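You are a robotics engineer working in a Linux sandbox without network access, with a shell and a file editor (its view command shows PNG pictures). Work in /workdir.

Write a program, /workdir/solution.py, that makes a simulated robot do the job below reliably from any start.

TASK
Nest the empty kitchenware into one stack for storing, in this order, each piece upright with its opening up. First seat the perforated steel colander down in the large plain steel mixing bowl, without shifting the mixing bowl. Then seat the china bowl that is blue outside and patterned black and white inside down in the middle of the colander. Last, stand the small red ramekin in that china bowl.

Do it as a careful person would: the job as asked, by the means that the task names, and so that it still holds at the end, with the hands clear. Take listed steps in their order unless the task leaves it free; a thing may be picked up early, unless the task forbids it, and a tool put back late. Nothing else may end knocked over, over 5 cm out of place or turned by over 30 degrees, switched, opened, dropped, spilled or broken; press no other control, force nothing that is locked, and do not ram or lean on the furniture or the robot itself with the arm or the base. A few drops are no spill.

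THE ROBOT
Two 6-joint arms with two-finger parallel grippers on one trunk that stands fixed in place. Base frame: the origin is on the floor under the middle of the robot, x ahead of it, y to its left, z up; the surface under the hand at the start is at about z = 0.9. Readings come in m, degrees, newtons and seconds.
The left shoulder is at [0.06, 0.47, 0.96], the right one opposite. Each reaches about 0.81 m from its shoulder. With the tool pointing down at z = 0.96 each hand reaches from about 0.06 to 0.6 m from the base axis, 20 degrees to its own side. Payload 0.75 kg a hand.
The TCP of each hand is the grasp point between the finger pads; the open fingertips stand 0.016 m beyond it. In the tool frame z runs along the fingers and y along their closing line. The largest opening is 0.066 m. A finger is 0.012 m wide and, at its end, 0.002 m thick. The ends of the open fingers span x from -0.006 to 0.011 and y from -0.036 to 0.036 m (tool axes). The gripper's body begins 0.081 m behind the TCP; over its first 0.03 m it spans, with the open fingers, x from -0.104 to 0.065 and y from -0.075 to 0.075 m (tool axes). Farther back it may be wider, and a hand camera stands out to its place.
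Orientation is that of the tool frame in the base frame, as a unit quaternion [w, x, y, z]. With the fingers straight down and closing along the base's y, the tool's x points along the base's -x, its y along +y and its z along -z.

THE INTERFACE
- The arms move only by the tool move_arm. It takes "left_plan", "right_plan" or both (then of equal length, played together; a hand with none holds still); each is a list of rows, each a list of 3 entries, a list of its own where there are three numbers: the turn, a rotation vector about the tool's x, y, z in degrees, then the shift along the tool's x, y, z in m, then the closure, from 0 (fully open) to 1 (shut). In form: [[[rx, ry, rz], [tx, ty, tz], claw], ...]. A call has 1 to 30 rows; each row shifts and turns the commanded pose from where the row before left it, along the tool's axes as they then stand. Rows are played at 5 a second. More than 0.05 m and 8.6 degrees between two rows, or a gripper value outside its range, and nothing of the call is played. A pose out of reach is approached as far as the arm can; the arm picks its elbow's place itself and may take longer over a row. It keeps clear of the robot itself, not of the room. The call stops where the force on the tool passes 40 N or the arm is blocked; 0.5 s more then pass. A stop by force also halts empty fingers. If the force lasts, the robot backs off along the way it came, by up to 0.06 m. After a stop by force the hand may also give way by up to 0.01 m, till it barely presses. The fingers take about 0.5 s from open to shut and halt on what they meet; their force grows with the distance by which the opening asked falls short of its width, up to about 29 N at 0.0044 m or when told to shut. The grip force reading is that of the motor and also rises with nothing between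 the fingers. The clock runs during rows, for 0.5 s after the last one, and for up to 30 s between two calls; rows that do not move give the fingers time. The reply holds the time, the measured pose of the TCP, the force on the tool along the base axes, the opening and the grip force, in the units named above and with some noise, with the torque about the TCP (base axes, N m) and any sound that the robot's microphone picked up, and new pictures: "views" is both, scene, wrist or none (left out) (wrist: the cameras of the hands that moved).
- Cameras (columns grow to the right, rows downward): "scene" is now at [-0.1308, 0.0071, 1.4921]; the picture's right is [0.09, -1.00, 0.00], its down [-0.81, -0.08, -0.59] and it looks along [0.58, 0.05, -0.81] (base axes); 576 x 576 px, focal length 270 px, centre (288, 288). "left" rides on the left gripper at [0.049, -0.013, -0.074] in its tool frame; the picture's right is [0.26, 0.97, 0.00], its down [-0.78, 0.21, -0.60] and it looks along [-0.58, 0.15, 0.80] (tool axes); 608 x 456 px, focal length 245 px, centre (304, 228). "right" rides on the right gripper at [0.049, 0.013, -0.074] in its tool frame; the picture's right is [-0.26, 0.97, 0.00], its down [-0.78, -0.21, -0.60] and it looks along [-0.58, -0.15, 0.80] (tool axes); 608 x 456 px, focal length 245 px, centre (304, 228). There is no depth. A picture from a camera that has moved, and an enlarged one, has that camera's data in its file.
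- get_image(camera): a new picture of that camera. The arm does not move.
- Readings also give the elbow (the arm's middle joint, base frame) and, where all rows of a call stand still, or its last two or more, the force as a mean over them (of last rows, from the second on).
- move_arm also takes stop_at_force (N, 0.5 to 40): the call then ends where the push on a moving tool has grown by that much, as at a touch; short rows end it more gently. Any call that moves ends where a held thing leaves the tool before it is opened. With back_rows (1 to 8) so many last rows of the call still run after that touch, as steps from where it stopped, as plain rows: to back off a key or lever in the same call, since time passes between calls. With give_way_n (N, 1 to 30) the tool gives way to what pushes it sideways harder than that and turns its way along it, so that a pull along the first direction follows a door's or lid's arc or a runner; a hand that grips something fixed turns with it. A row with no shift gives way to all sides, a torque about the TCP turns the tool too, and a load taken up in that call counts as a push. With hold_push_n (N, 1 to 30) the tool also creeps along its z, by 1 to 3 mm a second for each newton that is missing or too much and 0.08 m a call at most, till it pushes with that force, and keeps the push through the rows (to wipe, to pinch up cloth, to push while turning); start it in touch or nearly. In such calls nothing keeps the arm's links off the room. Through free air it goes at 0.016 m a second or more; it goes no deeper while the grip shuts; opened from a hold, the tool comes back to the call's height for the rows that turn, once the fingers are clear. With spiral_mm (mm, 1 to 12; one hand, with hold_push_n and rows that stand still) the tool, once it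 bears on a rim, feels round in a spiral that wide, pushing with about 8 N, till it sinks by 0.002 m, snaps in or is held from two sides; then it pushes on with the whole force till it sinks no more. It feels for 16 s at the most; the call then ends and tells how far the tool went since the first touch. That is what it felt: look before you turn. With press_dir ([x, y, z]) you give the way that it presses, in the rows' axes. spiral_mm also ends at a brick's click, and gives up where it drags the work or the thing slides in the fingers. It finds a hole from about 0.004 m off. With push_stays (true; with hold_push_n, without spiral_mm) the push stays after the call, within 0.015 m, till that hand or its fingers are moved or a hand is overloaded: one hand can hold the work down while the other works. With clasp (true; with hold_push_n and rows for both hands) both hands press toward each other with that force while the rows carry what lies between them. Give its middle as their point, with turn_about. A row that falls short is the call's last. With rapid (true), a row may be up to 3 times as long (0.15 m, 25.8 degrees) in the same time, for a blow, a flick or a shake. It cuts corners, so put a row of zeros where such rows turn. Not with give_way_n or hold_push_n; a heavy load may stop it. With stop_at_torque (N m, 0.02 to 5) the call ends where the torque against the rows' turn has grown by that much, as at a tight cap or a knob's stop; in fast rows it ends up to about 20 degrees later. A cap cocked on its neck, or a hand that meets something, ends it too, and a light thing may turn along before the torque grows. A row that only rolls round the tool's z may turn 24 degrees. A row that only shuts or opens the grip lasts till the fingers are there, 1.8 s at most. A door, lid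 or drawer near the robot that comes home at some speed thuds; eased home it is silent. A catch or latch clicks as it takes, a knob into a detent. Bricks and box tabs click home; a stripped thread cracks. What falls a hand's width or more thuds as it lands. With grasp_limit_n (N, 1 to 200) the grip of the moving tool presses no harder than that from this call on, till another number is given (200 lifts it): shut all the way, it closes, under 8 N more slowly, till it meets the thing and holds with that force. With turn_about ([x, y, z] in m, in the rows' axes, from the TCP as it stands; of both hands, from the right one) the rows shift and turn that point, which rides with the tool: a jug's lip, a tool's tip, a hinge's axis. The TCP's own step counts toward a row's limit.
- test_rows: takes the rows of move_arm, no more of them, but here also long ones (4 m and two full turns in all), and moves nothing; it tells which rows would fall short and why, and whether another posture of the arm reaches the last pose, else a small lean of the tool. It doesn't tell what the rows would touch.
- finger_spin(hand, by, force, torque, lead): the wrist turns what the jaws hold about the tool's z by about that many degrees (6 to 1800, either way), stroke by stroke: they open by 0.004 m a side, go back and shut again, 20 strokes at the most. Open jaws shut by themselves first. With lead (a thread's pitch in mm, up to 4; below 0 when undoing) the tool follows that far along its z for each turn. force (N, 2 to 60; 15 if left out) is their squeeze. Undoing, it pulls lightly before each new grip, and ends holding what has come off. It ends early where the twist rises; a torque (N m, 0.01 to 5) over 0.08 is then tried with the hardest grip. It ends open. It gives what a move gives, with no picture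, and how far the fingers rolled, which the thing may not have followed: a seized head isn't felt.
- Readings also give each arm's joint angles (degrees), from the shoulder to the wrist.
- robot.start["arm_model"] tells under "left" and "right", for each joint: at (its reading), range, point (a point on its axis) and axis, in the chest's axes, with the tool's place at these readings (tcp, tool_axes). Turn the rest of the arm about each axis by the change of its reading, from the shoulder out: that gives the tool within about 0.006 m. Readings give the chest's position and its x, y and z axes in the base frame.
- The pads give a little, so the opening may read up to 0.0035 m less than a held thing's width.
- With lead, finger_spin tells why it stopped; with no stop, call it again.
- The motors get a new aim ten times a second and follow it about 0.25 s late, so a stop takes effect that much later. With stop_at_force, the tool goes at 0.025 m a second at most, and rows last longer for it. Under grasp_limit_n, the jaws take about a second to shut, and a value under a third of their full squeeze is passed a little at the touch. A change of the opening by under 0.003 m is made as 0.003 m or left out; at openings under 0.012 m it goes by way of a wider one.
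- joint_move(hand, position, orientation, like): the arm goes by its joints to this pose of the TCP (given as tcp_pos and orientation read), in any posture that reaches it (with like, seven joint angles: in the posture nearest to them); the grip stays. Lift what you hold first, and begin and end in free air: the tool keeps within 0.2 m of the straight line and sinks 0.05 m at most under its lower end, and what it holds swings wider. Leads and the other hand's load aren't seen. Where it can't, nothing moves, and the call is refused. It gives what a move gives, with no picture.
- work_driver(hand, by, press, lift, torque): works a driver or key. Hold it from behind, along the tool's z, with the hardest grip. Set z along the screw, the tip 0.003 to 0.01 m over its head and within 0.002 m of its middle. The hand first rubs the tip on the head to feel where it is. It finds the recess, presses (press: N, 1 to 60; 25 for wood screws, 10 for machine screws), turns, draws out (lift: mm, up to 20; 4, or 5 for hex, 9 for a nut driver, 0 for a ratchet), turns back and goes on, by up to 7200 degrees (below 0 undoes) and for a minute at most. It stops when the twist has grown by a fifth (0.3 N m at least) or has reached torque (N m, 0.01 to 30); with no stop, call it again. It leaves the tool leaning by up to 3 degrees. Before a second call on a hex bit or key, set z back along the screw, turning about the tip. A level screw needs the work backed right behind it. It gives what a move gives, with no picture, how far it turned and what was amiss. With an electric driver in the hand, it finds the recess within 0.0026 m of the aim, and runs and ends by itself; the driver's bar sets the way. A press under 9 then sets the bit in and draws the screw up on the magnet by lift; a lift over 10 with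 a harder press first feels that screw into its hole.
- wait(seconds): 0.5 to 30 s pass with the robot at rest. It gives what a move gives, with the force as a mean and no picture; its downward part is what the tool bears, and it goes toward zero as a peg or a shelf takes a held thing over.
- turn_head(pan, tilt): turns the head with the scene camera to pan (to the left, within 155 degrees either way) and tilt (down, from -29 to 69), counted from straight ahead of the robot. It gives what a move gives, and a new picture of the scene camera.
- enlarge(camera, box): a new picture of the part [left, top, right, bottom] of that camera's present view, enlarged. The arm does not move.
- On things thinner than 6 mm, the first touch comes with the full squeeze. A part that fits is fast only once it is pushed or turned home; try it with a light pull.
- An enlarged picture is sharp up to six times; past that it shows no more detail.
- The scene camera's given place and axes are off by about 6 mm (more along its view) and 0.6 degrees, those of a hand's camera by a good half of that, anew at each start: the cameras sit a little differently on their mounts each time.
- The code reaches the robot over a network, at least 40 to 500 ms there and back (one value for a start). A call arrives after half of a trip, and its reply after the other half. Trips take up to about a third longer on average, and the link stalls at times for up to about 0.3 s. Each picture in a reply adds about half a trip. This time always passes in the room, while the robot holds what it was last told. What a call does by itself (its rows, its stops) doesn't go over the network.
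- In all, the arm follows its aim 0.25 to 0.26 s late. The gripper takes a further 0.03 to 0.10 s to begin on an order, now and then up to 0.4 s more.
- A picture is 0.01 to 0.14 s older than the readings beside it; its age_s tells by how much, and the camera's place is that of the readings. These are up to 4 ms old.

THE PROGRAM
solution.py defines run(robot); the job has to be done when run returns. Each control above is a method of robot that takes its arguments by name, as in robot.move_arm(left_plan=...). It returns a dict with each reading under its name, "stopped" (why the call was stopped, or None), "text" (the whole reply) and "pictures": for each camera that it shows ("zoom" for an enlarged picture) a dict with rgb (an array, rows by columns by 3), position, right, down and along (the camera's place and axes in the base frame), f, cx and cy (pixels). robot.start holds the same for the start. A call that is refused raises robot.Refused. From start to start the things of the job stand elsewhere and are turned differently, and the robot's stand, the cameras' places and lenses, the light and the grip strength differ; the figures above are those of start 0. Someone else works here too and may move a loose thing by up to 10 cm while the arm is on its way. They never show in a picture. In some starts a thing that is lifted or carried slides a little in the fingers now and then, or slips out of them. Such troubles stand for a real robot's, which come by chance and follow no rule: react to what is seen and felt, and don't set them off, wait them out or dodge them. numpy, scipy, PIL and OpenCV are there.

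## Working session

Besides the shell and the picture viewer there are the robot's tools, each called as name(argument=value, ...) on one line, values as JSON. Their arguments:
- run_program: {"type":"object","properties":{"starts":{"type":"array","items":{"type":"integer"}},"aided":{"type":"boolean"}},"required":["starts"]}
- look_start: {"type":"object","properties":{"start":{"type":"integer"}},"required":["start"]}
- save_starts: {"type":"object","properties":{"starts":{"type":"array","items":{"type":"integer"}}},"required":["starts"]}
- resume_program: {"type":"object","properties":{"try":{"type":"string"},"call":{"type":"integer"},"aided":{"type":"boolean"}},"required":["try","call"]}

Start 0 reads:
clock: 0.0
left_tcp_pos: [0.3003, 0.4697, 1.1581]
left_orientation: [-0.004, 0.0, 1.0, 0.0]
left_force: [-0.2, -0.7, -0.7]
left_torque: [0.03, 0.03, -0.01]
left_finger_gap: 0.0659
left_grasp_force: 0.1
left_joint angles: [0.1, -19.3, 0.0, 90.8, 0.0, 108.9, 0.1]
left_elbow: [0.017, 0.4699, 1.263]
right_tcp_pos: [0.3009, -0.4698, 1.1576]
right_orientation: [-0.004, 0.001, 1.0, 0.001]
right_force: [0.1, 0.9, 0.4]
right_torque: [0.04, 0.01, -0.02]
right_finger_gap: 0.0659
right_grasp_force: 0.0
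right_joint angles: [0.0, -19.2, 0.0, 90.8, 0.1, 108.9, 0.1]
right_elbow: [0.0181, -0.47, 1.2629]
chest position: [0.0, 0.0001, 0.9599]
chest axes: [[1.0, 0.0, 0.0], [0.0, 1.0, 0.0], [0.0, 0.0, 1.0]]
head pan, tilt: [5.3, 54.1]
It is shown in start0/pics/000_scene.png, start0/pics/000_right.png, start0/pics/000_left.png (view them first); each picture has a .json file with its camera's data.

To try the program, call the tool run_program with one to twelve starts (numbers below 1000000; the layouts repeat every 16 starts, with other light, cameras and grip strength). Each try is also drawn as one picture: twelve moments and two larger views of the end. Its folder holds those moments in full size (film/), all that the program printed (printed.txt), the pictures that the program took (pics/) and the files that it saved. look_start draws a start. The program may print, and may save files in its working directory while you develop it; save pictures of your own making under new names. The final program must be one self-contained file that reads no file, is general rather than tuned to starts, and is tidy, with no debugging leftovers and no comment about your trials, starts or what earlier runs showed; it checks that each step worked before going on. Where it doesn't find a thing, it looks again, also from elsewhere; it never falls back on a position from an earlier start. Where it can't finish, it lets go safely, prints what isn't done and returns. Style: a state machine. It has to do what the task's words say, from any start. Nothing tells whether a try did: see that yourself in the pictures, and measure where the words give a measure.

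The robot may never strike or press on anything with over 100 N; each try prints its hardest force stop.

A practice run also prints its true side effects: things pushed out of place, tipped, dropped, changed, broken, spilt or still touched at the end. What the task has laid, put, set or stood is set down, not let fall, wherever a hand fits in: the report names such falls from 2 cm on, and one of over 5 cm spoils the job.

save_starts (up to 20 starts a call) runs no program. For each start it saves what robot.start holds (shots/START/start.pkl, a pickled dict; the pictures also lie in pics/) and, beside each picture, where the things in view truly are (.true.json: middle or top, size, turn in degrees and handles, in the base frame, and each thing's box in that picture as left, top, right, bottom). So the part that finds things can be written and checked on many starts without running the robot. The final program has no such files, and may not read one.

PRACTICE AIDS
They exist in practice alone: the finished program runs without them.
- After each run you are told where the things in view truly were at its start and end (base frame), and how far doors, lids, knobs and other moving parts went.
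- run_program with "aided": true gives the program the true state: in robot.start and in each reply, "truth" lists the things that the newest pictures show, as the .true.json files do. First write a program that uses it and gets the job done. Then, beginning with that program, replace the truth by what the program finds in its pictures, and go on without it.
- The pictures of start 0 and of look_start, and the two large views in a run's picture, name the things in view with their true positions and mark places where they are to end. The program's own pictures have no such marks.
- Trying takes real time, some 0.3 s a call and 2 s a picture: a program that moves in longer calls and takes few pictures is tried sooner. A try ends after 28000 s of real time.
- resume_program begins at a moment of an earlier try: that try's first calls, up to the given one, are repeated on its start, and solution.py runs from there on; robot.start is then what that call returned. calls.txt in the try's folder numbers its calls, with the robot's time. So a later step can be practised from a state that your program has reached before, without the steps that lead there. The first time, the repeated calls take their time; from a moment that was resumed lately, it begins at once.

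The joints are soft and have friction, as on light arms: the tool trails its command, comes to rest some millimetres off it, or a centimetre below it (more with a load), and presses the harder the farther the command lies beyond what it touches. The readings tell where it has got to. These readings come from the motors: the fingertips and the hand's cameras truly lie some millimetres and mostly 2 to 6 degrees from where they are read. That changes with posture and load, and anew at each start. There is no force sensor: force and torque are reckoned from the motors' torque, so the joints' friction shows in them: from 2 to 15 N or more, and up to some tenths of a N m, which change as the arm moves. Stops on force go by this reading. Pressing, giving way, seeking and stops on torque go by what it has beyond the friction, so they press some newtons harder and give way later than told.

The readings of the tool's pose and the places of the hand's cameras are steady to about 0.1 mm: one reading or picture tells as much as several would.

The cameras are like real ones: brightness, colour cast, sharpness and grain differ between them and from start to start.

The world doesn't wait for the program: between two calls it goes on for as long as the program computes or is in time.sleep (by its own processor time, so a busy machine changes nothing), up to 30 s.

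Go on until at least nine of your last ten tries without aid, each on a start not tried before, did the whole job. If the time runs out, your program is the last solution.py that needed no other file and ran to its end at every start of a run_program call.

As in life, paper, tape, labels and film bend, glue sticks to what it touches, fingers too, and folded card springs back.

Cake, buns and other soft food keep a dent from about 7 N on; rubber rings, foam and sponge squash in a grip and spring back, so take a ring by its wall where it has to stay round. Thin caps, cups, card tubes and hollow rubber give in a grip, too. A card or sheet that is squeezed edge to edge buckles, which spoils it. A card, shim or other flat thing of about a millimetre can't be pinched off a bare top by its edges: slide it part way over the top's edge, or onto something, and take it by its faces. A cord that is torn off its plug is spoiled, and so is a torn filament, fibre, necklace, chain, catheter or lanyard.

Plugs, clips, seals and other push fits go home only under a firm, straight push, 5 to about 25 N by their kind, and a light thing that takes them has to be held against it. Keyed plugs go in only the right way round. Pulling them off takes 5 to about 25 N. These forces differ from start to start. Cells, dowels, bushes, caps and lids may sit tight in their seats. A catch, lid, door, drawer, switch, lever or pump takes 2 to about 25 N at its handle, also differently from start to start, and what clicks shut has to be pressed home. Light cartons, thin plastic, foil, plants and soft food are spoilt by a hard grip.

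```bash
cd /workdir; ls -laR . | head -50; cat start0/pics/*.json; nproc; free -g; python3 -c "import numpy, scipy, cv2, PIL; print(numpy.__version__, scipy.__version__, cv2.__version__, PIL.__version__)"; python3 --version; pip list 2>/dev/null
```

```text
.:
total 16
drwxr-xr-x  4 agent agent 4096 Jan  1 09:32 .
drwxr-xr-x 22 root  root  4096 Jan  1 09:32 ..
drwxr-xr-x  2 agent agent 4096 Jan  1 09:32 pics
drwxr-xr-x  3 agent agent 4096 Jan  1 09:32 start0

./pics:
total 8
drwxr-xr-x 2 agent agent 4096 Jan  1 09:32 .
drwxr-xr-x 4 agent agent 4096 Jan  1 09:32 ..

./start0:
total 12
drwxr-xr-x 3 agent agent 4096 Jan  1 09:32 .
drwxr-xr-x 4 agent agent 4096 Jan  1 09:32 ..
drwxr-xr-x 2 agent agent 4096 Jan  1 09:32 pics

./start0/pics:
total 1344
drwxr-xr-x 2 agent agent   4096 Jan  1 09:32 .
drwxr-xr-x 3 agent agent   4096 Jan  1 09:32 ..
-rw-r--r-- 1 agent agent    198 Jan  1  1970 000_left.json
-rw-r--r-- 1 agent agent 380685 Jan  1  1970 000_left.png
-rw-r--r-- 1 agent agent    198 Jan  1  1970 000_right.json
-rw-r--r-- 1 agent agent 400084 Jan  1  1970 000_right.png
-rw-r--r-- 1 agent agent    198 Jan  1  1970 000_scene.json
-rw-r--r-- 1 agent agent 570266 Jan  1  1970 000_scene.png
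{"position": [0.2527, 0.4571, 1.2316], "right": [-0.2559, 0.9667, 0.0014], "down": [0.7797, 0.2055, 0.5915], "along": [0.5715, 0.1524, -0.8063], "f": 244.6, "cx": 304.0, "cy": 228.0, "age_s": 0.057}{"position": [0.2534, -0.456, 1.2319], "right": [0.2593, 0.9658, -0.0013], "down": [0.7796, -0.2085, 0.5904], "along": [0.57, -0.1541, -0.8071], "f": 244.6, "cx": 304.0, "cy": 228.0, "age_s": 0.022}{"position": [-0.1308, 0.0071, 1.4921], "right": [0.0929, -0.9957, 0.0], "down": [-0.8061, -0.0752, -0.587], "along": [0.5845, 0.0545, -0.8096], "f": 270.0, "cx": 288.0, "cy": 288.0, "age_s": 0.036}2
               total        used        free      shared  buff/cache   available
Mem:               3           0           3           0           0           3
Swap:              0           0           0
2.3.5 1.16.1 4.12.0 12.3.0
Python 3.13.15
```

View /workdir/start0/pics/000_scene.png

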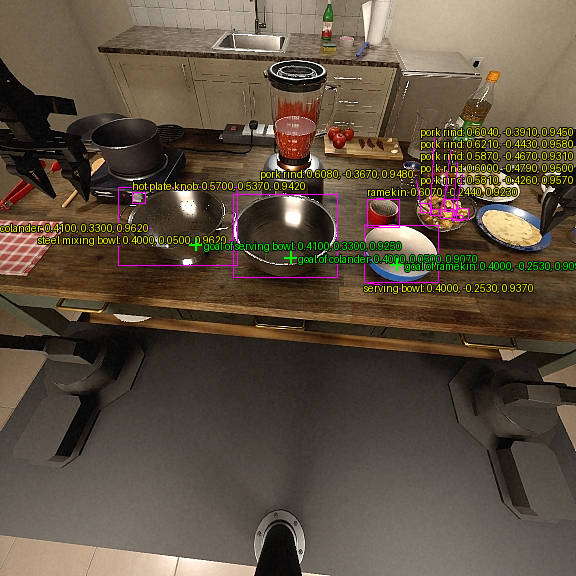

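View /workdir/start0/pics/000_right.png

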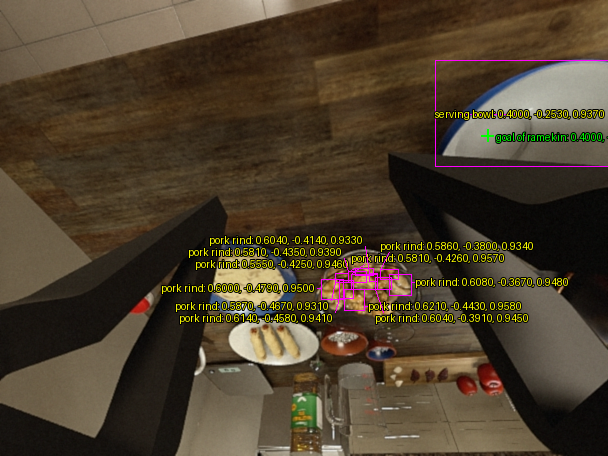

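View /workdir/start0/pics/000_left.png

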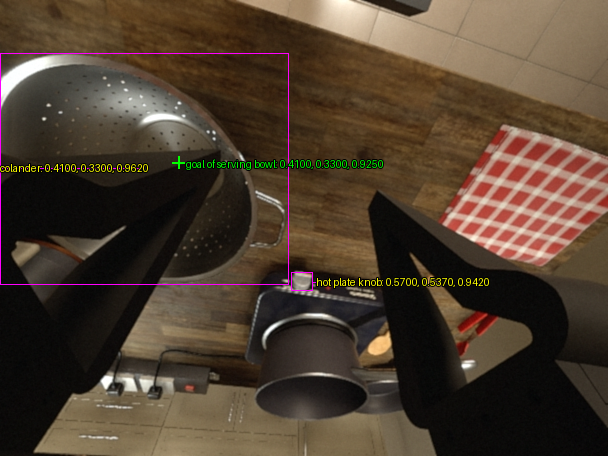

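save_starts(starts=[0,1,2,3,4,5,6,7,8,9,10,11,12,13,14,15,16,17,18,19])

```text
shots/0: start.pkl, pics/000_scene.true.json, pics/000_right.true.json, pics/000_left.true.json
shots/1: start.pkl, pics/000_scene.true.json, pics/000_right.true.json, pics/000_left.true.json
shots/2: start.pkl, pics/000_scene.true.json, pics/000_right.true.json, pics/000_left.true.json
shots/3: start.pkl, pics/000_scene.true.json, pics/000_right.true.json, pics/000_left.true.json
shots/4: start.pkl, pics/000_scene.true.json, pics/000_right.true.json, pics/000_left.true.json
shots/5: start.pkl, pics/000_scene.true.json, pics/000_right.true.json, pics/000_left.true.json
shots/6: start.pkl, pics/000_scene.true.json, pics/000_right.true.json, pics/000_left.true.json
shots/7: start.pkl, pics/000_scene.true.json, pics/000_right.true.json, pics/000_left.true.json
shots/8: start.pkl, pics/000_scene.true.json, pics/000_right.true.json, pics/000_left.true.json
shots/9: start.pkl, pics/000_scene.true.json, pics/000_right.true.json, pics/000_left.true.json
shots/10: start.pkl, pics/000_scene.true.json, pics/000_right.true.json, pics/000_left.true.json
shots/11: start.pkl, pics/000_scene.true.json, pics/000_right.true.json, pics/000_left.true.json
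shots/12: start.pkl, pics/000_scene.true.json, pics/000_right.true.json, pics/000_left.true.json
shots/13: start.pkl, pics/000_scene.true.json, pics/000_right.true.json, pics/000_left.true.json
shots/14: start.pkl, pics/000_scene.true.json, pics/000_right.true.json, pics/000_left.true.json
shots/15: start.pkl, pics/000_scene.true.json, pics/000_right.true.json, pics/000_left.true.json
shots/16: start.pkl, pics/000_scene.true.json, pics/000_right.true.json, pics/000_left.true.json
shots/17: start.pkl, pics/000_scene.true.json, pics/000_right.true.json, pics/000_left.true.json
shots/18: start.pkl, pics/000_scene.true.json, pics/000_right.true.json, pics/000_left.true.json
shots/19: start.pkl, pics/000_scene.true.json, pics/000_right.true.json, pics/000_left.true.json
```

```bash
cd /workdir; ls shots/0 shots/0/pics; cat shots/0/pics/000_scene.true.json; echo; python3 -c "
import pickle
s=pickle.load(open('shots/0/start.pkl','rb'))
for k,v in s.items():
    if k=='pictures':
        for c,p in v.items(): print(c,{a:(b if a!='rgb' else b.shape) for a,b in p.items()})
    else: print(k,repr(v))
"
```

```text
shots/0:
pics
start.pkl

shots/0/pics:
000_left.json
000_left.png
000_left.true.json
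000_right.json
000_right.png
000_right.true.json
000_scene.json
000_scene.png
000_scene.true.json
{"time_s": 0.0, "things": [{"name": "colander", "centre": [0.41, 0.33, 0.962], "size": [0.3, 0.236, 0.125], "yaw": -90.0, "tilt": 0, "foot_top_z": [0.9, 1.025], "handles": [[0.41, 0.183, 1.021], [0.41, 0.477, 1.021]], "box": [118, 187, 237, 265]}, {"name": "steel mixing bowl", "centre": [0.4, 0.05, 0.962], "size": [0.26, 0.256, 0.125], "yaw": -90.0, "tilt": 0, "foot_top_z": [0.9, 1.025], "box": [233, 194, 337, 277]}, {"name": "serving bowl", "centre": [0.4, -0.253, 0.937], "size": [0.188, 0.185, 0.075], "yaw": 10.0, "tilt": 0, "foot_top_z": [0.9, 0.975], "box": [364, 225, 438, 282]}, {"name": "ramekin", "centre": [0.607, -0.244, 0.923], "size": [0.09, 0.088, 0.046], "yaw": -14.0, "tilt": 0, "foot_top_z": [0.9, 0.946], "box": [367, 199, 399, 227]}, {"name": "pork rind", "centre": [0.555, -0.425, 0.946], "size": [0.034, 0.03, 0.023], "yaw": -72.0, "tilt": 28, "foot_top_z": [0.927, 0.965]}, {"name": "pork rind", "centre": [0.581, -0.426, 0.957], "size": [0.043, 0.031, 0.021], "yaw": -104.0, "tilt": 25, "foot_top_z": [0.939, 0.975], "box": [440, 209, 454, 218]}, {"name": "hot plate knob", "centre": [0.57, 0.537, 0.942], "handles": [[0.562, 0.537, 0.942]], "moves": "turns", "axis": [1.0, 0.0, 0.0], "pivot": [0.579, 0.537, 0.942], "now": -90.0, "shut_open": [-90.0, 90.0], "box": [132, 192, 145, 203]}, {"name": "pork rind", "centre": [0.581, -0.435, 0.939], "size": [0.039, 0.028, 0.018], "yaw": -68.0, "tilt": 38, "foot_top_z": [0.92, 0.957]}, {"name": "pork rind", "centre": [0.6, -0.479, 0.95], "size": [0.045, 0.032, 0.02], "yaw": -49.0, "tilt": 36, "foot_top_z": [0.93, 0.971], "box": [456, 208, 468, 219]}, {"name": "pork rind", "centre": [0.587, -0.467, 0.931], "size": [0.044, 0.032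, 0.026], "yaw": -36.0, "tilt": 12, "foot_top_z": [0.912, 0.949], "box": [452, 215, 462, 220]}, {"name": "pork rind", "centre": [0.586, -0.38, 0.934], "size": [0.037, 0.03, 0.025], "yaw": -150.0, "tilt": 21, "foot_top_z": [0.916, 0.953]}, {"name": "pork rind", "centre": [0.621, -0.443, 0.958], "size": [0.043, 0.027, 0.027], "yaw": 22.0, "tilt": 65, "foot_top_z": [0.94, 0.977], "box": [444, 199, 457, 211]}, {"name": "pork rind", "centre": [0.604, -0.391, 0.945], "size": [0.038, 0.027, 0.021], "yaw": -147.0, "tilt": 37, "foot_top_z": [0.922, 0.968], "box": [430, 209, 438, 215]}, {"name": "pork rind", "centre": [0.614, -0.458, 0.941], "size": [0.044, 0.031, 0.026], "yaw": -25.0, "tilt": 24, "foot_top_z": [0.922, 0.959]}, {"name": "pork rind", "centre": [0.604, -0.414, 0.933], "size": [0.04, 0.032, 0.026], "yaw": -166.0, "tilt": 20, "foot_top_z": [0.913, 0.954]}, {"name": "pork rind", "centre": [0.608, -0.367, 0.948], "size": [0.047, 0.033, 0.02], "yaw": -142.0, "tilt": 35, "foot_top_z": [0.929, 0.968], "box": [420, 203, 431, 212]}]}
stopped None
text 'clock: 0.0\nleft_tcp_pos: [0.3003, 0.4697, 1.1581]\nleft_orientation: [-0.004, 0.0, 1.0, 0.0]\nleft_force: [-0.2, -0.7, -0.7]\nleft_torque: [0.03, 0.03, -0.01]\nleft_finger_gap: 0.0659\nleft_grasp_force: 0.1\nleft_joint angles: [0.1, -19.3, 0.0, 90.8, 0.0, 108.9, 0.1]\nleft_elbow: [0.017, 0.4699, 1.263]\nright_tcp_pos: [0.3009, -0.4698, 1.1576]\nright_orientation: [-0.004, 0.001, 1.0, 0.001]\nright_force: [0.1, 0.9, 0.4]\nright_torque: [0.04, 0.01, -0.02]\nright_finger_gap: 0.0659\nright_grasp_force: 0.0\nright_joint angles: [0.0, -19.2, 0.0, 90.8, 0.1, 108.9, 0.1]\nright_elbow: [0.0181, -0.47, 1.2629]\nchest position: [0.0, 0.0001, 0.9599]\nchest axes: [[1.0, 0.0, 0.0], [0.0, 1.0, 0.0], [0.0, 0.0, 1.0]]\nhead pan, tilt: [5.3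, 54.1]'
clock 0.0
left_tcp_pos [0.3003, 0.4697, 1.1581]
left_orientation [-0.004, 0.0, 1.0, 0.0]
left_force [-0.2, -0.7, -0.7]
left_torque [0.03, 0.03, -0.01]
left_finger_gap 0.0659
left_grasp_force 0.1
left_joint angles [0.1, -19.3, 0.0, 90.8, 0.0, 108.9, 0.1]
left_elbow [0.017, 0.4699, 1.263]
right_tcp_pos [0.3009, -0.4698, 1.1576]
right_orientation [-0.004, 0.001, 1.0, 0.001]
right_force [0.1, 0.9, 0.4]
right_torque [0.04, 0.01, -0.02]
right_finger_gap 0.0659
right_grasp_force 0.0
right_joint angles [0.0, -19.2, 0.0, 90.8, 0.1, 108.9, 0.1]
right_elbow [0.0181, -0.47, 1.2629]
chest position [0.0, 0.0001, 0.9599]
chest axes [[1.0, 0.0, 0.0], [0.0, 1.0, 0.0], [0.0, 0.0, 1.0]]
head pan, tilt [5.3, 54.1]
scene {'position': array([-0.1308,  0.0071,  1.4921]), 'right': array([ 0.0929, -0.9957,  0.    ]), 'down': array([-0.8061, -0.0752, -0.587 ]), 'along': array([ 0.5845,  0.0545, -0.8096]), 'f': 270.0, 'cx': 288.0, 'cy': 288.0, 'age_s': 0.036, 'rgb': (576, 576, 3)}
right {'position': array([ 0.2534, -0.456 ,  1.2319]), 'right': array([ 0.2593,  0.9658, -0.0013]), 'down': array([ 0.7796, -0.2085,  0.5904]), 'along': array([ 0.57  , -0.1541, -0.8071]), 'f': 244.6, 'cx': 304.0, 'cy': 228.0, 'age_s': 0.022, 'rgb': (456, 608, 3)}
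left {'position': array([0.2527, 0.4571, 1.2316]), 'right': array([-0.2559,  0.9667,  0.0014]), 'down': array([0.7797, 0.2055, 0.5915]), 'along': array([ 0.5715,  0.1524, -0.8063]), 'f': 244.6, 'cx': 304.0, 'cy': 228.0, 'age_s': 0.057, 'rgb': (456, 608, 3)}
arm_model {'left': {'at': [0.11, -19.3, 0.0, 90.83, -0.01, 108.91, 0.1], 'range': [[-175.0, 175.0], [-104.0, 70.0], [0.0, 0.0], [2.0, 178.0], [-175.0, 175.0], [-105.0, 126.0], [-175.0, 175.0]], 'point': [[0.06, 0.47, -0.0481], [0.06, 0.47, 0.0], [0.06, 0.47, 0.0], [0.0171, 0.4701, 0.3028], [0.2068, 0.4697, 0.3662], [0.3016, 0.4695, 0.3979], [0.3008, 0.4696, 0.2931]], 'axis': [[0.0, 0.0, -1.0], [0.0019, 1.0, 0.0], [0.0, 0.0, 0.0], [0.0019, 1.0, 0.0], [-0.9485, 0.0018, -0.3168], [0.0018, 1.0, 0.0001], [0.0077, -0.0001, 1.0]], 'slides': [False, False, False, False, False, False, False], 'tcp': [0.3002, 0.4696, 0.1981], 'tool_axes': [[-1.0, -0.0007, 0.0069], [-0.0007, 1.0, 0.0001], [-0.0069, 0.0001, -1.0]]}, 'right': {'at': [0.0, -19.18, 0.0, 90.8, 0.06, 108.87, 0.13], 'range': [[-175.0, 175.0], [-104.0, 70.0], [0.0, 0.0], [2.0, 178.0], [-175.0, 175.0], [-105.0, 126.0], [-175.0, 175.0]], 'point': [[0.06, -0.47, -0.048], [0.06, -0.47, 0.0], [0.06, -0.47, 0.0], [0.0177, -0.47, 0.3029], [0.2075, -0.47, 0.366], [0.3024, -0.47, 0.3975], [0.3015, -0.4699, 0.2927]], 'axis': [[0.0, 0.0, 1.0], [-0.0001, 1.0, 0.0], [0.0, 0.0, 0.0], [-0.0001, 1.0, 0.0], [0.949, 0.0001, 0.3152], [-0.0004, 1.0, 0.001], [-0.0086, 0.001, -1.0]], 'slides': [False, False, False, False, False, False, False], 'tcp': [0.3008, -0.4698, 0.1977], 'tool_axes': [[-1.0, 0.0026, 0.0078], [0.0026, 1.0, 0.0009], [-0.0078, 0.001, -1.0]]}}
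```

```bash
cd /workdir; python3 -c "
import json,pickle
import numpy as np
for i in range(20):
    t=json.load(open(f'shots/{i}/pics/000_scene.true.json'))['things']
    s=pickle.load(open(f'shots/{i}/start.pkl','rb'))
    print(i, 'cam',s['pictures']['scene']['position'], s['pictures']['scene']['f'], s['head pan, tilt'], s['chest position'], s['left_tcp_pos'], s['right_tcp_pos'], s['pictures']['left']['f'])
    for x in t:
        if x['name'] in ('pork rind',): continue
        print('    ',x['name'],x['centre'],x.get('size'),x.get('yaw'),x.get('foot_top_z'))
"
python3 -c "
from PIL import Image
for k in range(5):
    W=Image.new('RGB',(1728,1152))
    for j in range(4):
        i=k*4+j
        im=Image.open(f'shots/{i}/pics/000_scene.png').crop((0,50,576,350)).resize((864,450),Image.LANCZOS)
        W.paste(im,((j%2)*864,(j//2)*450))
    W.crop((0,0,1728,900)).save(f'pics/m{k}.png')
"
```

```text
0 cam [-0.1308  0.0071  1.4921] 270.0 [5.3, 54.1] [0.0, 0.0001, 0.9599] [0.3003, 0.4697, 1.1581] [0.3009, -0.4698, 1.1576] 244.6
     colander [0.41, 0.33, 0.962] [0.3, 0.236, 0.125] -90.0 [0.9, 1.025]
     steel mixing bowl [0.4, 0.05, 0.962] [0.26, 0.256, 0.125] -90.0 [0.9, 1.025]
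     serving bowl [0.4, -0.253, 0.937] [0.188, 0.185, 0.075] 10.0 [0.9, 0.975]
     ramekin [0.607, -0.244, 0.923] [0.09, 0.088, 0.046] -14.0 [0.9, 0.946]
     hot plate knob [0.57, 0.537, 0.942] None None None
1 cam [-0.1195 -0.0135  1.5107] 234.6 [-8.8, 41.2] [-0.0002, -0.0, 0.96] [0.3004, 0.4704, 1.1583] [0.3084, -0.2832, 1.2133] 244.6
     colander [0.41, 0.23, 0.962] [0.3, 0.236, 0.125] -90.0 [0.9, 1.025]
     steel mixing bowl [0.33, -0.093, 0.962] [0.26, 0.256, 0.125] -89.0 [0.9, 1.025]
     serving bowl [0.335, -0.44, 0.937] [0.188, 0.185, 0.075] 129.0 [0.9, 0.975]
     ramekin [0.558, -0.306, 0.923] [0.09, 0.088, 0.046] -91.0 [0.9, 0.946]
     hot plate knob [0.57, 0.437, 0.942] None None None
     tea towel [0.365, 0.761, 0.903] None None None
     left table drawer [0.449, 0.54, 0.765] None None None
     saucepan [0.664, 0.548, 1.032] [0.372, 0.2, 0.114] 142.0 [0.975, 1.089]
2 cam [-0.1182  0.002   1.5112] 215.2 [1.3, 40.9] [0.0002, -0.0001, 0.9598] [0.3004, 0.4702, 1.1585] [0.3005, -0.4701, 1.1584] 244.6
     colander [0.46, 0.33, 0.962] [0.3, 0.236, 0.125] -90.0 [0.9, 1.025]
     steel mixing bowl [0.45, 0.05, 0.962] [0.26, 0.256, 0.125] -90.0 [0.9, 1.025]
     serving bowl [0.371, -0.272, 0.937] [0.188, 0.185, 0.075] -124.0 [0.9, 0.975]
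     ramekin [0.709, -0.175, 0.923] [0.09, 0.088, 0.046] -62.0 [0.9, 0.946]
     hot plate knob [0.62, 0.537, 0.942] None None None
3 cam [-0.1173 -0.008   1.5139] 289.5 [-5.1, 39.1] [0.0, 0.0, 0.9599] [0.3003, 0.4697, 1.1579] [0.3022, -0.2894, 1.213] 244.6
     colander [0.41, 0.23, 0.962] [0.3, 0.236, 0.125] -90.0 [0.9, 1.025]
     steel mixing bowl [0.39, -0.089, 0.962] [0.26, 0.256, 0.125] -88.0 [0.9, 1.025]
     serving bowl [0.337, -0.354, 0.937] [0.188, 0.185, 0.075] 8.0 [0.9, 0.975]
     ramekin [0.607, -0.339, 0.923] [0.09, 0.088, 0.046] -39.0 [0.9, 0.946]
     hot plate knob [0.57, 0.437, 0.942] None None None
     tea towel [0.365, 0.761, 0.903] None None None
     left table drawer [0.449, 0.54, 0.765] None None None
     saucepan [0.664, 0.548, 1.032] [0.372, 0.2, 0.114] 142.0 [0.975, 1.089]
4 cam [-0.1279  0.0091  1.4961] 232.2 [6.5, 51.1] [0.0001, 0.0001, 0.9601] [0.3004, 0.4706, 1.1576] [0.3003, -0.4695, 1.1585] 244.6
     colander [0.424, 0.349, 0.962] [0.3, 0.236, 0.125] 7.0 [0.9, 1.025]
     steel mixing bowl [0.37, 0.062, 0.962] [0.26, 0.256, 0.125] 178.0 [0.9, 1.025]
     serving bowl [0.34, -0.226, 0.937] [0.188, 0.185, 0.075] 39.0 [0.9, 0.975]
     ramekin [0.579, -0.126, 0.923] [0.09, 0.088, 0.046] 40.0 [0.9, 0.946]
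     hot plate knob [0.57, 0.587, 0.942] None None None
     large glass bowl [0.615, -0.375, 0.938] [0.176, 0.172, 0.077] -90.0 [0.9, 0.977]
5 cam [-0.1223 -0.002   1.5036] 246.4 [-1.4, 45.9] [-0.0001, 0.0, 0.96] [0.3005, 0.4701, 1.1577] [0.3, -0.4701, 1.1577] 244.6
     colander [0.41, 0.28, 0.962] [0.3, 0.236, 0.125] -90.0 [0.9, 1.025]
     steel mixing bowl [0.4, 0.0, 0.962] [0.26, 0.256, 0.125] -90.0 [0.9, 1.025]
     serving bowl [0.326, -0.28, 0.937] [0.188, 0.185, 0.075] -119.0 [0.9, 0.975]
     ramekin [0.603, -0.296, 0.923] [0.09, 0.088, 0.046] 146.0 [0.9, 0.946]
     hot plate knob [0.57, 0.487, 0.942] None None None
6 cam [-0.1243 -0.0135  1.5022] 267.8 [-9.3, 46.9] [0.0, 0.0001, 0.96] [0.3, 0.4701, 1.1577] [0.3014, -0.2912, 1.2129] 244.6
     colander [0.41, 0.18, 0.962] [0.3, 0.236, 0.125] -90.0 [0.9, 1.025]
     steel mixing bowl [0.4, -0.1, 0.962] [0.26, 0.256, 0.125] -90.0 [0.9, 1.025]
     serving bowl [0.368, -0.43, 0.937] [0.188, 0.185, 0.075] 78.0 [0.9, 0.975]
     ramekin [0.668, -0.308, 0.923] [0.09, 0.088, 0.046] -177.0 [0.9, 0.946]
     hot plate knob [0.57, 0.387, 0.942] None None None
     tea towel [0.365, 0.711, 0.903] None None None
     left table drawer [0.449, 0.49, 0.765] None None None
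     saucepan [0.664, 0.498, 1.032] [0.372, 0.2, 0.114] 142.0 [0.975, 1.089]
     blender pulse button [0.603, -0.13, 0.949] None None None
     blender lid [0.695, -0.099, 1.248] [0.147, 0.166, 0.025] 89.0 [1.236, 1.261]
     clear filler cap [0.695, -0.098, 1.245] [0.092, 0.073, 0.025] 89.0 [1.232, 1.258]
     blender jar [0.695, -0.111, 1.138] [0.196, 0.15, 0.227] 89.0 [1.025, 1.252]
7 cam [-0.131  -0.0067  1.4918] 261.0 [-5.0, 54.2] [-0.0, -0.0001, 0.96] [0.2996, 0.4694, 1.158] [0.2668, -0.2328, 1.2131] 244.6
     colander [0.46, 0.23, 0.962] [0.3, 0.236, 0.125] -90.0 [0.9, 1.025]
     steel mixing bowl [0.398, -0.125, 0.962] [0.26, 0.256, 0.125] -174.0 [0.9, 1.025]
     serving bowl [0.365, -0.418, 0.937] [0.188, 0.185, 0.075] -7.0 [0.9, 0.975]
     ramekin [0.634, -0.264, 0.923] [0.09, 0.088, 0.046] 123.0 [0.9, 0.946]
     hot plate knob [0.62, 0.437, 0.942] None None None
     tea towel [0.415, 0.761, 0.903] None None None
     left table drawer [0.499, 0.54, 0.765] None None None
8 cam [-0.1307 -0.0056  1.4921] 247.5 [-4.2, 54.1] [-0.0, -0.0002, 0.96] [0.3004, 0.4702, 1.1582] [0.2482, -0.1509, 1.2115] 244.6
     colander [0.41, 0.23, 0.962] [0.3, 0.236, 0.125] -90.0 [0.9, 1.025]
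     steel mixing bowl [0.4, -0.05, 0.962] [0.26, 0.256, 0.125] -90.0 [0.9, 1.025]
     serving bowl [0.39, -0.369, 0.937] [0.188, 0.185, 0.075] 27.0 [0.9, 0.975]
     ramekin [0.644, -0.27, 0.923] [0.09, 0.088, 0.046] 148.0 [0.9, 0.946]
     hot plate knob [0.57, 0.437, 0.942] None None None
     tea towel [0.365, 0.761, 0.903] None None None
     left table drawer [0.449, 0.54, 0.765] None None None
     saucepan [0.664, 0.548, 1.032] [0.372, 0.2, 0.114] 142.0 [0.975, 1.089]
9 cam [-0.1284 -0.0038  1.4949] 241.3 [-2.7, 52.0] [-0.0001, -0.0, 0.9601] [0.3003, 0.47, 1.1585] [0.3006, -0.4698, 1.1587] 244.6
     colander [0.41, 0.28, 0.962] [0.3, 0.236, 0.125] -90.0 [0.9, 1.025]
     steel mixing bowl [0.4, 0.0, 0.962] [0.26, 0.256, 0.125] -90.0 [0.9, 1.025]
     serving bowl [0.331, -0.352, 0.937] [0.188, 0.185, 0.075] -52.0 [0.9, 0.975]
     ramekin [0.652, -0.199, 0.923] [0.09, 0.088, 0.046] 77.0 [0.9, 0.946]
     hot plate knob [0.57, 0.487, 0.942] None None None
10 cam [-0.1317 -0.0052  1.4908] 222.0 [-4.0, 55.0] [0.0, -0.0001, 0.96] [0.3005, 0.4701, 1.1586] [0.2746, -0.2241, 1.2129] 244.6
     colander [0.41, 0.23, 0.962] [0.3, 0.236, 0.125] -90.0 [0.9, 1.025]
     steel mixing bowl [0.378, -0.082, 0.962] [0.26, 0.256, 0.125] 1.0 [0.9, 1.025]
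     serving bowl [0.326, -0.382, 0.937] [0.188, 0.185, 0.075] 96.0 [0.9, 0.975]
     ramekin [0.643, -0.227, 0.923] [0.09, 0.088, 0.046] 154.0 [0.9, 0.946]
     hot plate knob [0.57, 0.437, 0.942] None None None
     tea towel [0.365, 0.761, 0.903] None None None
     left table drawer [0.449, 0.54, 0.765] None None None
     saucepan [0.664, 0.548, 1.032] [0.372, 0.2, 0.114] 142.0 [0.975, 1.089]
     blender pulse button [0.603, -0.08, 0.949] None None None
11 cam [-1.3300e-01  4.0000e-04  1.4892e+00] 240.5 [0.3, 56.3] [-0.0001, -0.0002, 0.96] [0.3005, 0.4699, 1.1581] [0.2938, -0.1988, 1.2127] 244.6
     colander [0.41, 0.28, 0.962] [0.3, 0.236, 0.125] -90.0 [0.9, 1.025]
     steel mixing bowl [0.4, 0.0, 0.962] [0.26, 0.256, 0.125] -90.0 [0.9, 1.025]
     serving bowl [0.362, -0.327, 0.937] [0.188, 0.185, 0.075] 75.0 [0.9, 0.975]
     ramekin [0.614, -0.273, 0.923] [0.09, 0.088, 0.046] -94.0 [0.9, 0.946]
     hot plate knob [0.57, 0.487, 0.942] None None None
     tea towel [0.365, 0.811, 0.903] None None None
     left table drawer [0.449, 0.59, 0.765] None None None
     saucepan [0.664, 0.598, 1.032] [0.372, 0.2, 0.114] 142.0 [0.975, 1.089]
12 cam [-0.1091  0.0041  1.516 ] 290.1 [2.4, 35.5] [0.0001, -0.0001, 0.9601] [0.3005, 0.4694, 1.1585] [0.2993, -0.1902, 1.2115] 244.6
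     colander [0.46, 0.28, 0.962] [0.3, 0.236, 0.125] -90.0 [0.9, 1.025]
     steel mixing bowl [0.45, 0.0, 0.962] [0.26, 0.256, 0.125] -90.0 [0.9, 1.025]
     serving bowl [0.448, -0.295, 0.937] [0.188, 0.185, 0.075] -179.0 [0.9, 0.975]
     ramekin [0.696, -0.283, 0.923] [0.09, 0.088, 0.046] 78.0 [0.9, 0.946]
     hot plate knob [0.62, 0.487, 0.942] None None None
     tea towel [0.415, 0.811, 0.903] None None None
13 cam [-1.240e-01 -3.000e-04  1.501e+00] 246.9 [-0.2, 47.7] [-0.0, 0.0001, 0.9601] [0.3007, 0.4703, 1.1583] [0.3004, -0.4701, 1.1582] 244.6
     colander [0.41, 0.28, 0.962] [0.3, 0.236, 0.125] -90.0 [0.9, 1.025]
     steel mixing bowl [0.4, 0.0, 0.962] [0.26, 0.256, 0.125] -90.0 [0.9, 1.025]
     serving bowl [0.379, -0.328, 0.937] [0.188, 0.185, 0.075] 103.0 [0.9, 0.975]
     ramekin [0.568, -0.256, 0.923] [0.09, 0.088, 0.046] -26.0 [0.9, 0.946]
     hot plate knob [0.57, 0.487, 0.942] None None None
14 cam [-1.1700e-01  1.4000e-03  1.5136e+00] 297.4 [0.9, 39.3] [-0.0001, -0.0001, 0.96] [0.3007, 0.4696, 1.1575] [0.3006, -0.4704, 1.1581] 244.6
     colander [0.51, 0.28, 0.962] [0.3, 0.236, 0.125] -90.0 [0.9, 1.025]
     steel mixing bowl [0.5, 0.0, 0.962] [0.26, 0.256, 0.125] -90.0 [0.9, 1.025]
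     serving bowl [0.444, -0.284, 0.937] [0.188, 0.185, 0.075] 2.0 [0.9, 0.975]
     ramekin [0.647, -0.232, 0.923] [0.09, 0.088, 0.046] -31.0 [0.9, 0.946]
     hot plate knob [0.67, 0.487, 0.942] None None None
15 cam [-0.1224 -0.0075  1.5041] 278.6 [-5.1, 45.6] [-0.0, -0.0001, 0.9599] [0.3007, 0.4704, 1.1582] [0.2846, -0.2117, 1.2128] 244.6
     colander [0.41, 0.23, 0.962] [0.3, 0.236, 0.125] -90.0 [0.9, 1.025]
     steel mixing bowl [0.4, -0.05, 0.962] [0.26, 0.256, 0.125] -90.0 [0.9, 1.025]
     serving bowl [0.298, -0.351, 0.937] [0.188, 0.185, 0.075] -89.0 [0.9, 0.975]
     ramekin [0.528, -0.313, 0.923] [0.09, 0.088, 0.046] 131.0 [0.9, 0.946]
     hot plate knob [0.57, 0.437, 0.942] None None None
     tea towel [0.365, 0.761, 0.903] None None None
     left table drawer [0.449, 0.54, 0.765] None None None
     saucepan [0.664, 0.548, 1.032] [0.372, 0.2, 0.114] 142.0 [0.975, 1.089]
     blender lid [0.695, -0.049, 1.248] [0.147, 0.166, 0.025] 89.0 [1.236, 1.261]
     clear filler cap [0.695, -0.048, 1.245] [0.092, 0.073, 0.025] 89.0 [1.232, 1.258]
     blender jar [0.695, -0.061, 1.138] [0.196, 0.15, 0.227] 89.0 [1.025, 1.252]
16 cam [-0.121   0.008   1.5065] 251.4 [5.3, 44.0] [0.0, 0.0001, 0.9598] [0.3002, 0.4696, 1.1581] [0.3008, -0.4697, 1.1577] 244.6
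     colander [0.41, 0.33, 0.962] [0.3, 0.236, 0.125] -90.0 [0.9, 1.025]
     steel mixing bowl [0.4, 0.05, 0.962] [0.26, 0.256, 0.125] -90.0 [0.9, 1.025]
     serving bowl [0.4, -0.253, 0.937] [0.188, 0.185, 0.075] 10.0 [0.9, 0.975]
     ramekin [0.607, -0.244, 0.923] [0.09, 0.088, 0.046] -14.0 [0.9, 0.946]
     hot plate knob [0.57, 0.537, 0.942] None None None
17 cam [-0.1332 -0.01    1.4896] 228.7 [-7.7, 55.9] [0.0, -0.0, 0.9599] [0.3006, 0.4705, 1.1579] [0.2731, -0.2249, 1.2131] 244.6
     colander [0.41, 0.23, 0.962] [0.3, 0.236, 0.125] -90.0 [0.9, 1.025]
     steel mixing bowl [0.33, -0.093, 0.962] [0.26, 0.256, 0.125] -89.0 [0.9, 1.025]
     serving bowl [0.335, -0.44, 0.937] [0.188, 0.185, 0.075] 129.0 [0.9, 0.975]
     ramekin [0.558, -0.306, 0.923] [0.09, 0.088, 0.046] -91.0 [0.9, 0.946]
     hot plate knob [0.57, 0.437, 0.942] None None None
     tea towel [0.365, 0.761, 0.903] None None None
     left table drawer [0.449, 0.54, 0.765] None None None
     saucepan [0.664, 0.548, 1.032] [0.372, 0.2, 0.114] 142.0 [0.975, 1.089]
18 cam [-0.1231  0.0047  1.5026] 249.8 [3.2, 46.6] [-0.0001, 0.0, 0.96] [0.3002, 0.4703, 1.1584] [0.3002, -0.4699, 1.1583] 244.6
     colander [0.46, 0.33, 0.962] [0.3, 0.236, 0.125] -90.0 [0.9, 1.025]
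     steel mixing bowl [0.45, 0.05, 0.962] [0.26, 0.256, 0.125] -90.0 [0.9, 1.025]
     serving bowl [0.371, -0.272, 0.937] [0.188, 0.185, 0.075] -124.0 [0.9, 0.975]
     ramekin [0.709, -0.175, 0.923] [0.09, 0.088, 0.046] -62.0 [0.9, 0.946]
     hot plate knob [0.62, 0.537, 0.942] None None None
19 cam [-0.12   -0.0063  1.5081] 226.2 [-4.2, 42.9] [0.0, 0.0002, 0.9599] [0.3006, 0.47, 1.1578] [0.2887, -0.2054, 1.2119] 244.6
     colander [0.41, 0.23, 0.962] [0.3, 0.236, 0.125] -90.0 [0.9, 1.025]
     steel mixing bowl [0.39, -0.089, 0.962] [0.26, 0.256, 0.125] -87.0 [0.9, 1.025]
     serving bowl [0.337, -0.354, 0.937] [0.188, 0.185, 0.075] 8.0 [0.9, 0.975]
     ramekin [0.607, -0.339, 0.923] [0.09, 0.088, 0.046] -39.0 [0.9, 0.946]
     hot plate knob [0.57, 0.437, 0.942] None None None
     tea towel [0.365, 0.761, 0.903] None None None
     left table drawer [0.449, 0.54, 0.765] None None None
     blender pulse button [0.603, -0.08, 0.949] None None None
     saucepan [0.664, 0.548, 1.032] [0.372, 0.2, 0.114] 142.0 [0.975, 1.089]
     blender lid [0.695, -0.049, 1.248] [0.147, 0.166, 0.025] 89.0 [1.236, 1.261]
     clear filler cap [0.695, -0.048, 1.245] [0.092, 0.073, 0.025] 89.0 [1.232, 1.258]
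     blender speed dial [0.599, -0.034, 0.948] None None None
     blender jar [0.695, -0.061, 1.138] [0.196, 0.15, 0.227] 89.0 [1.025, 1.252]
```

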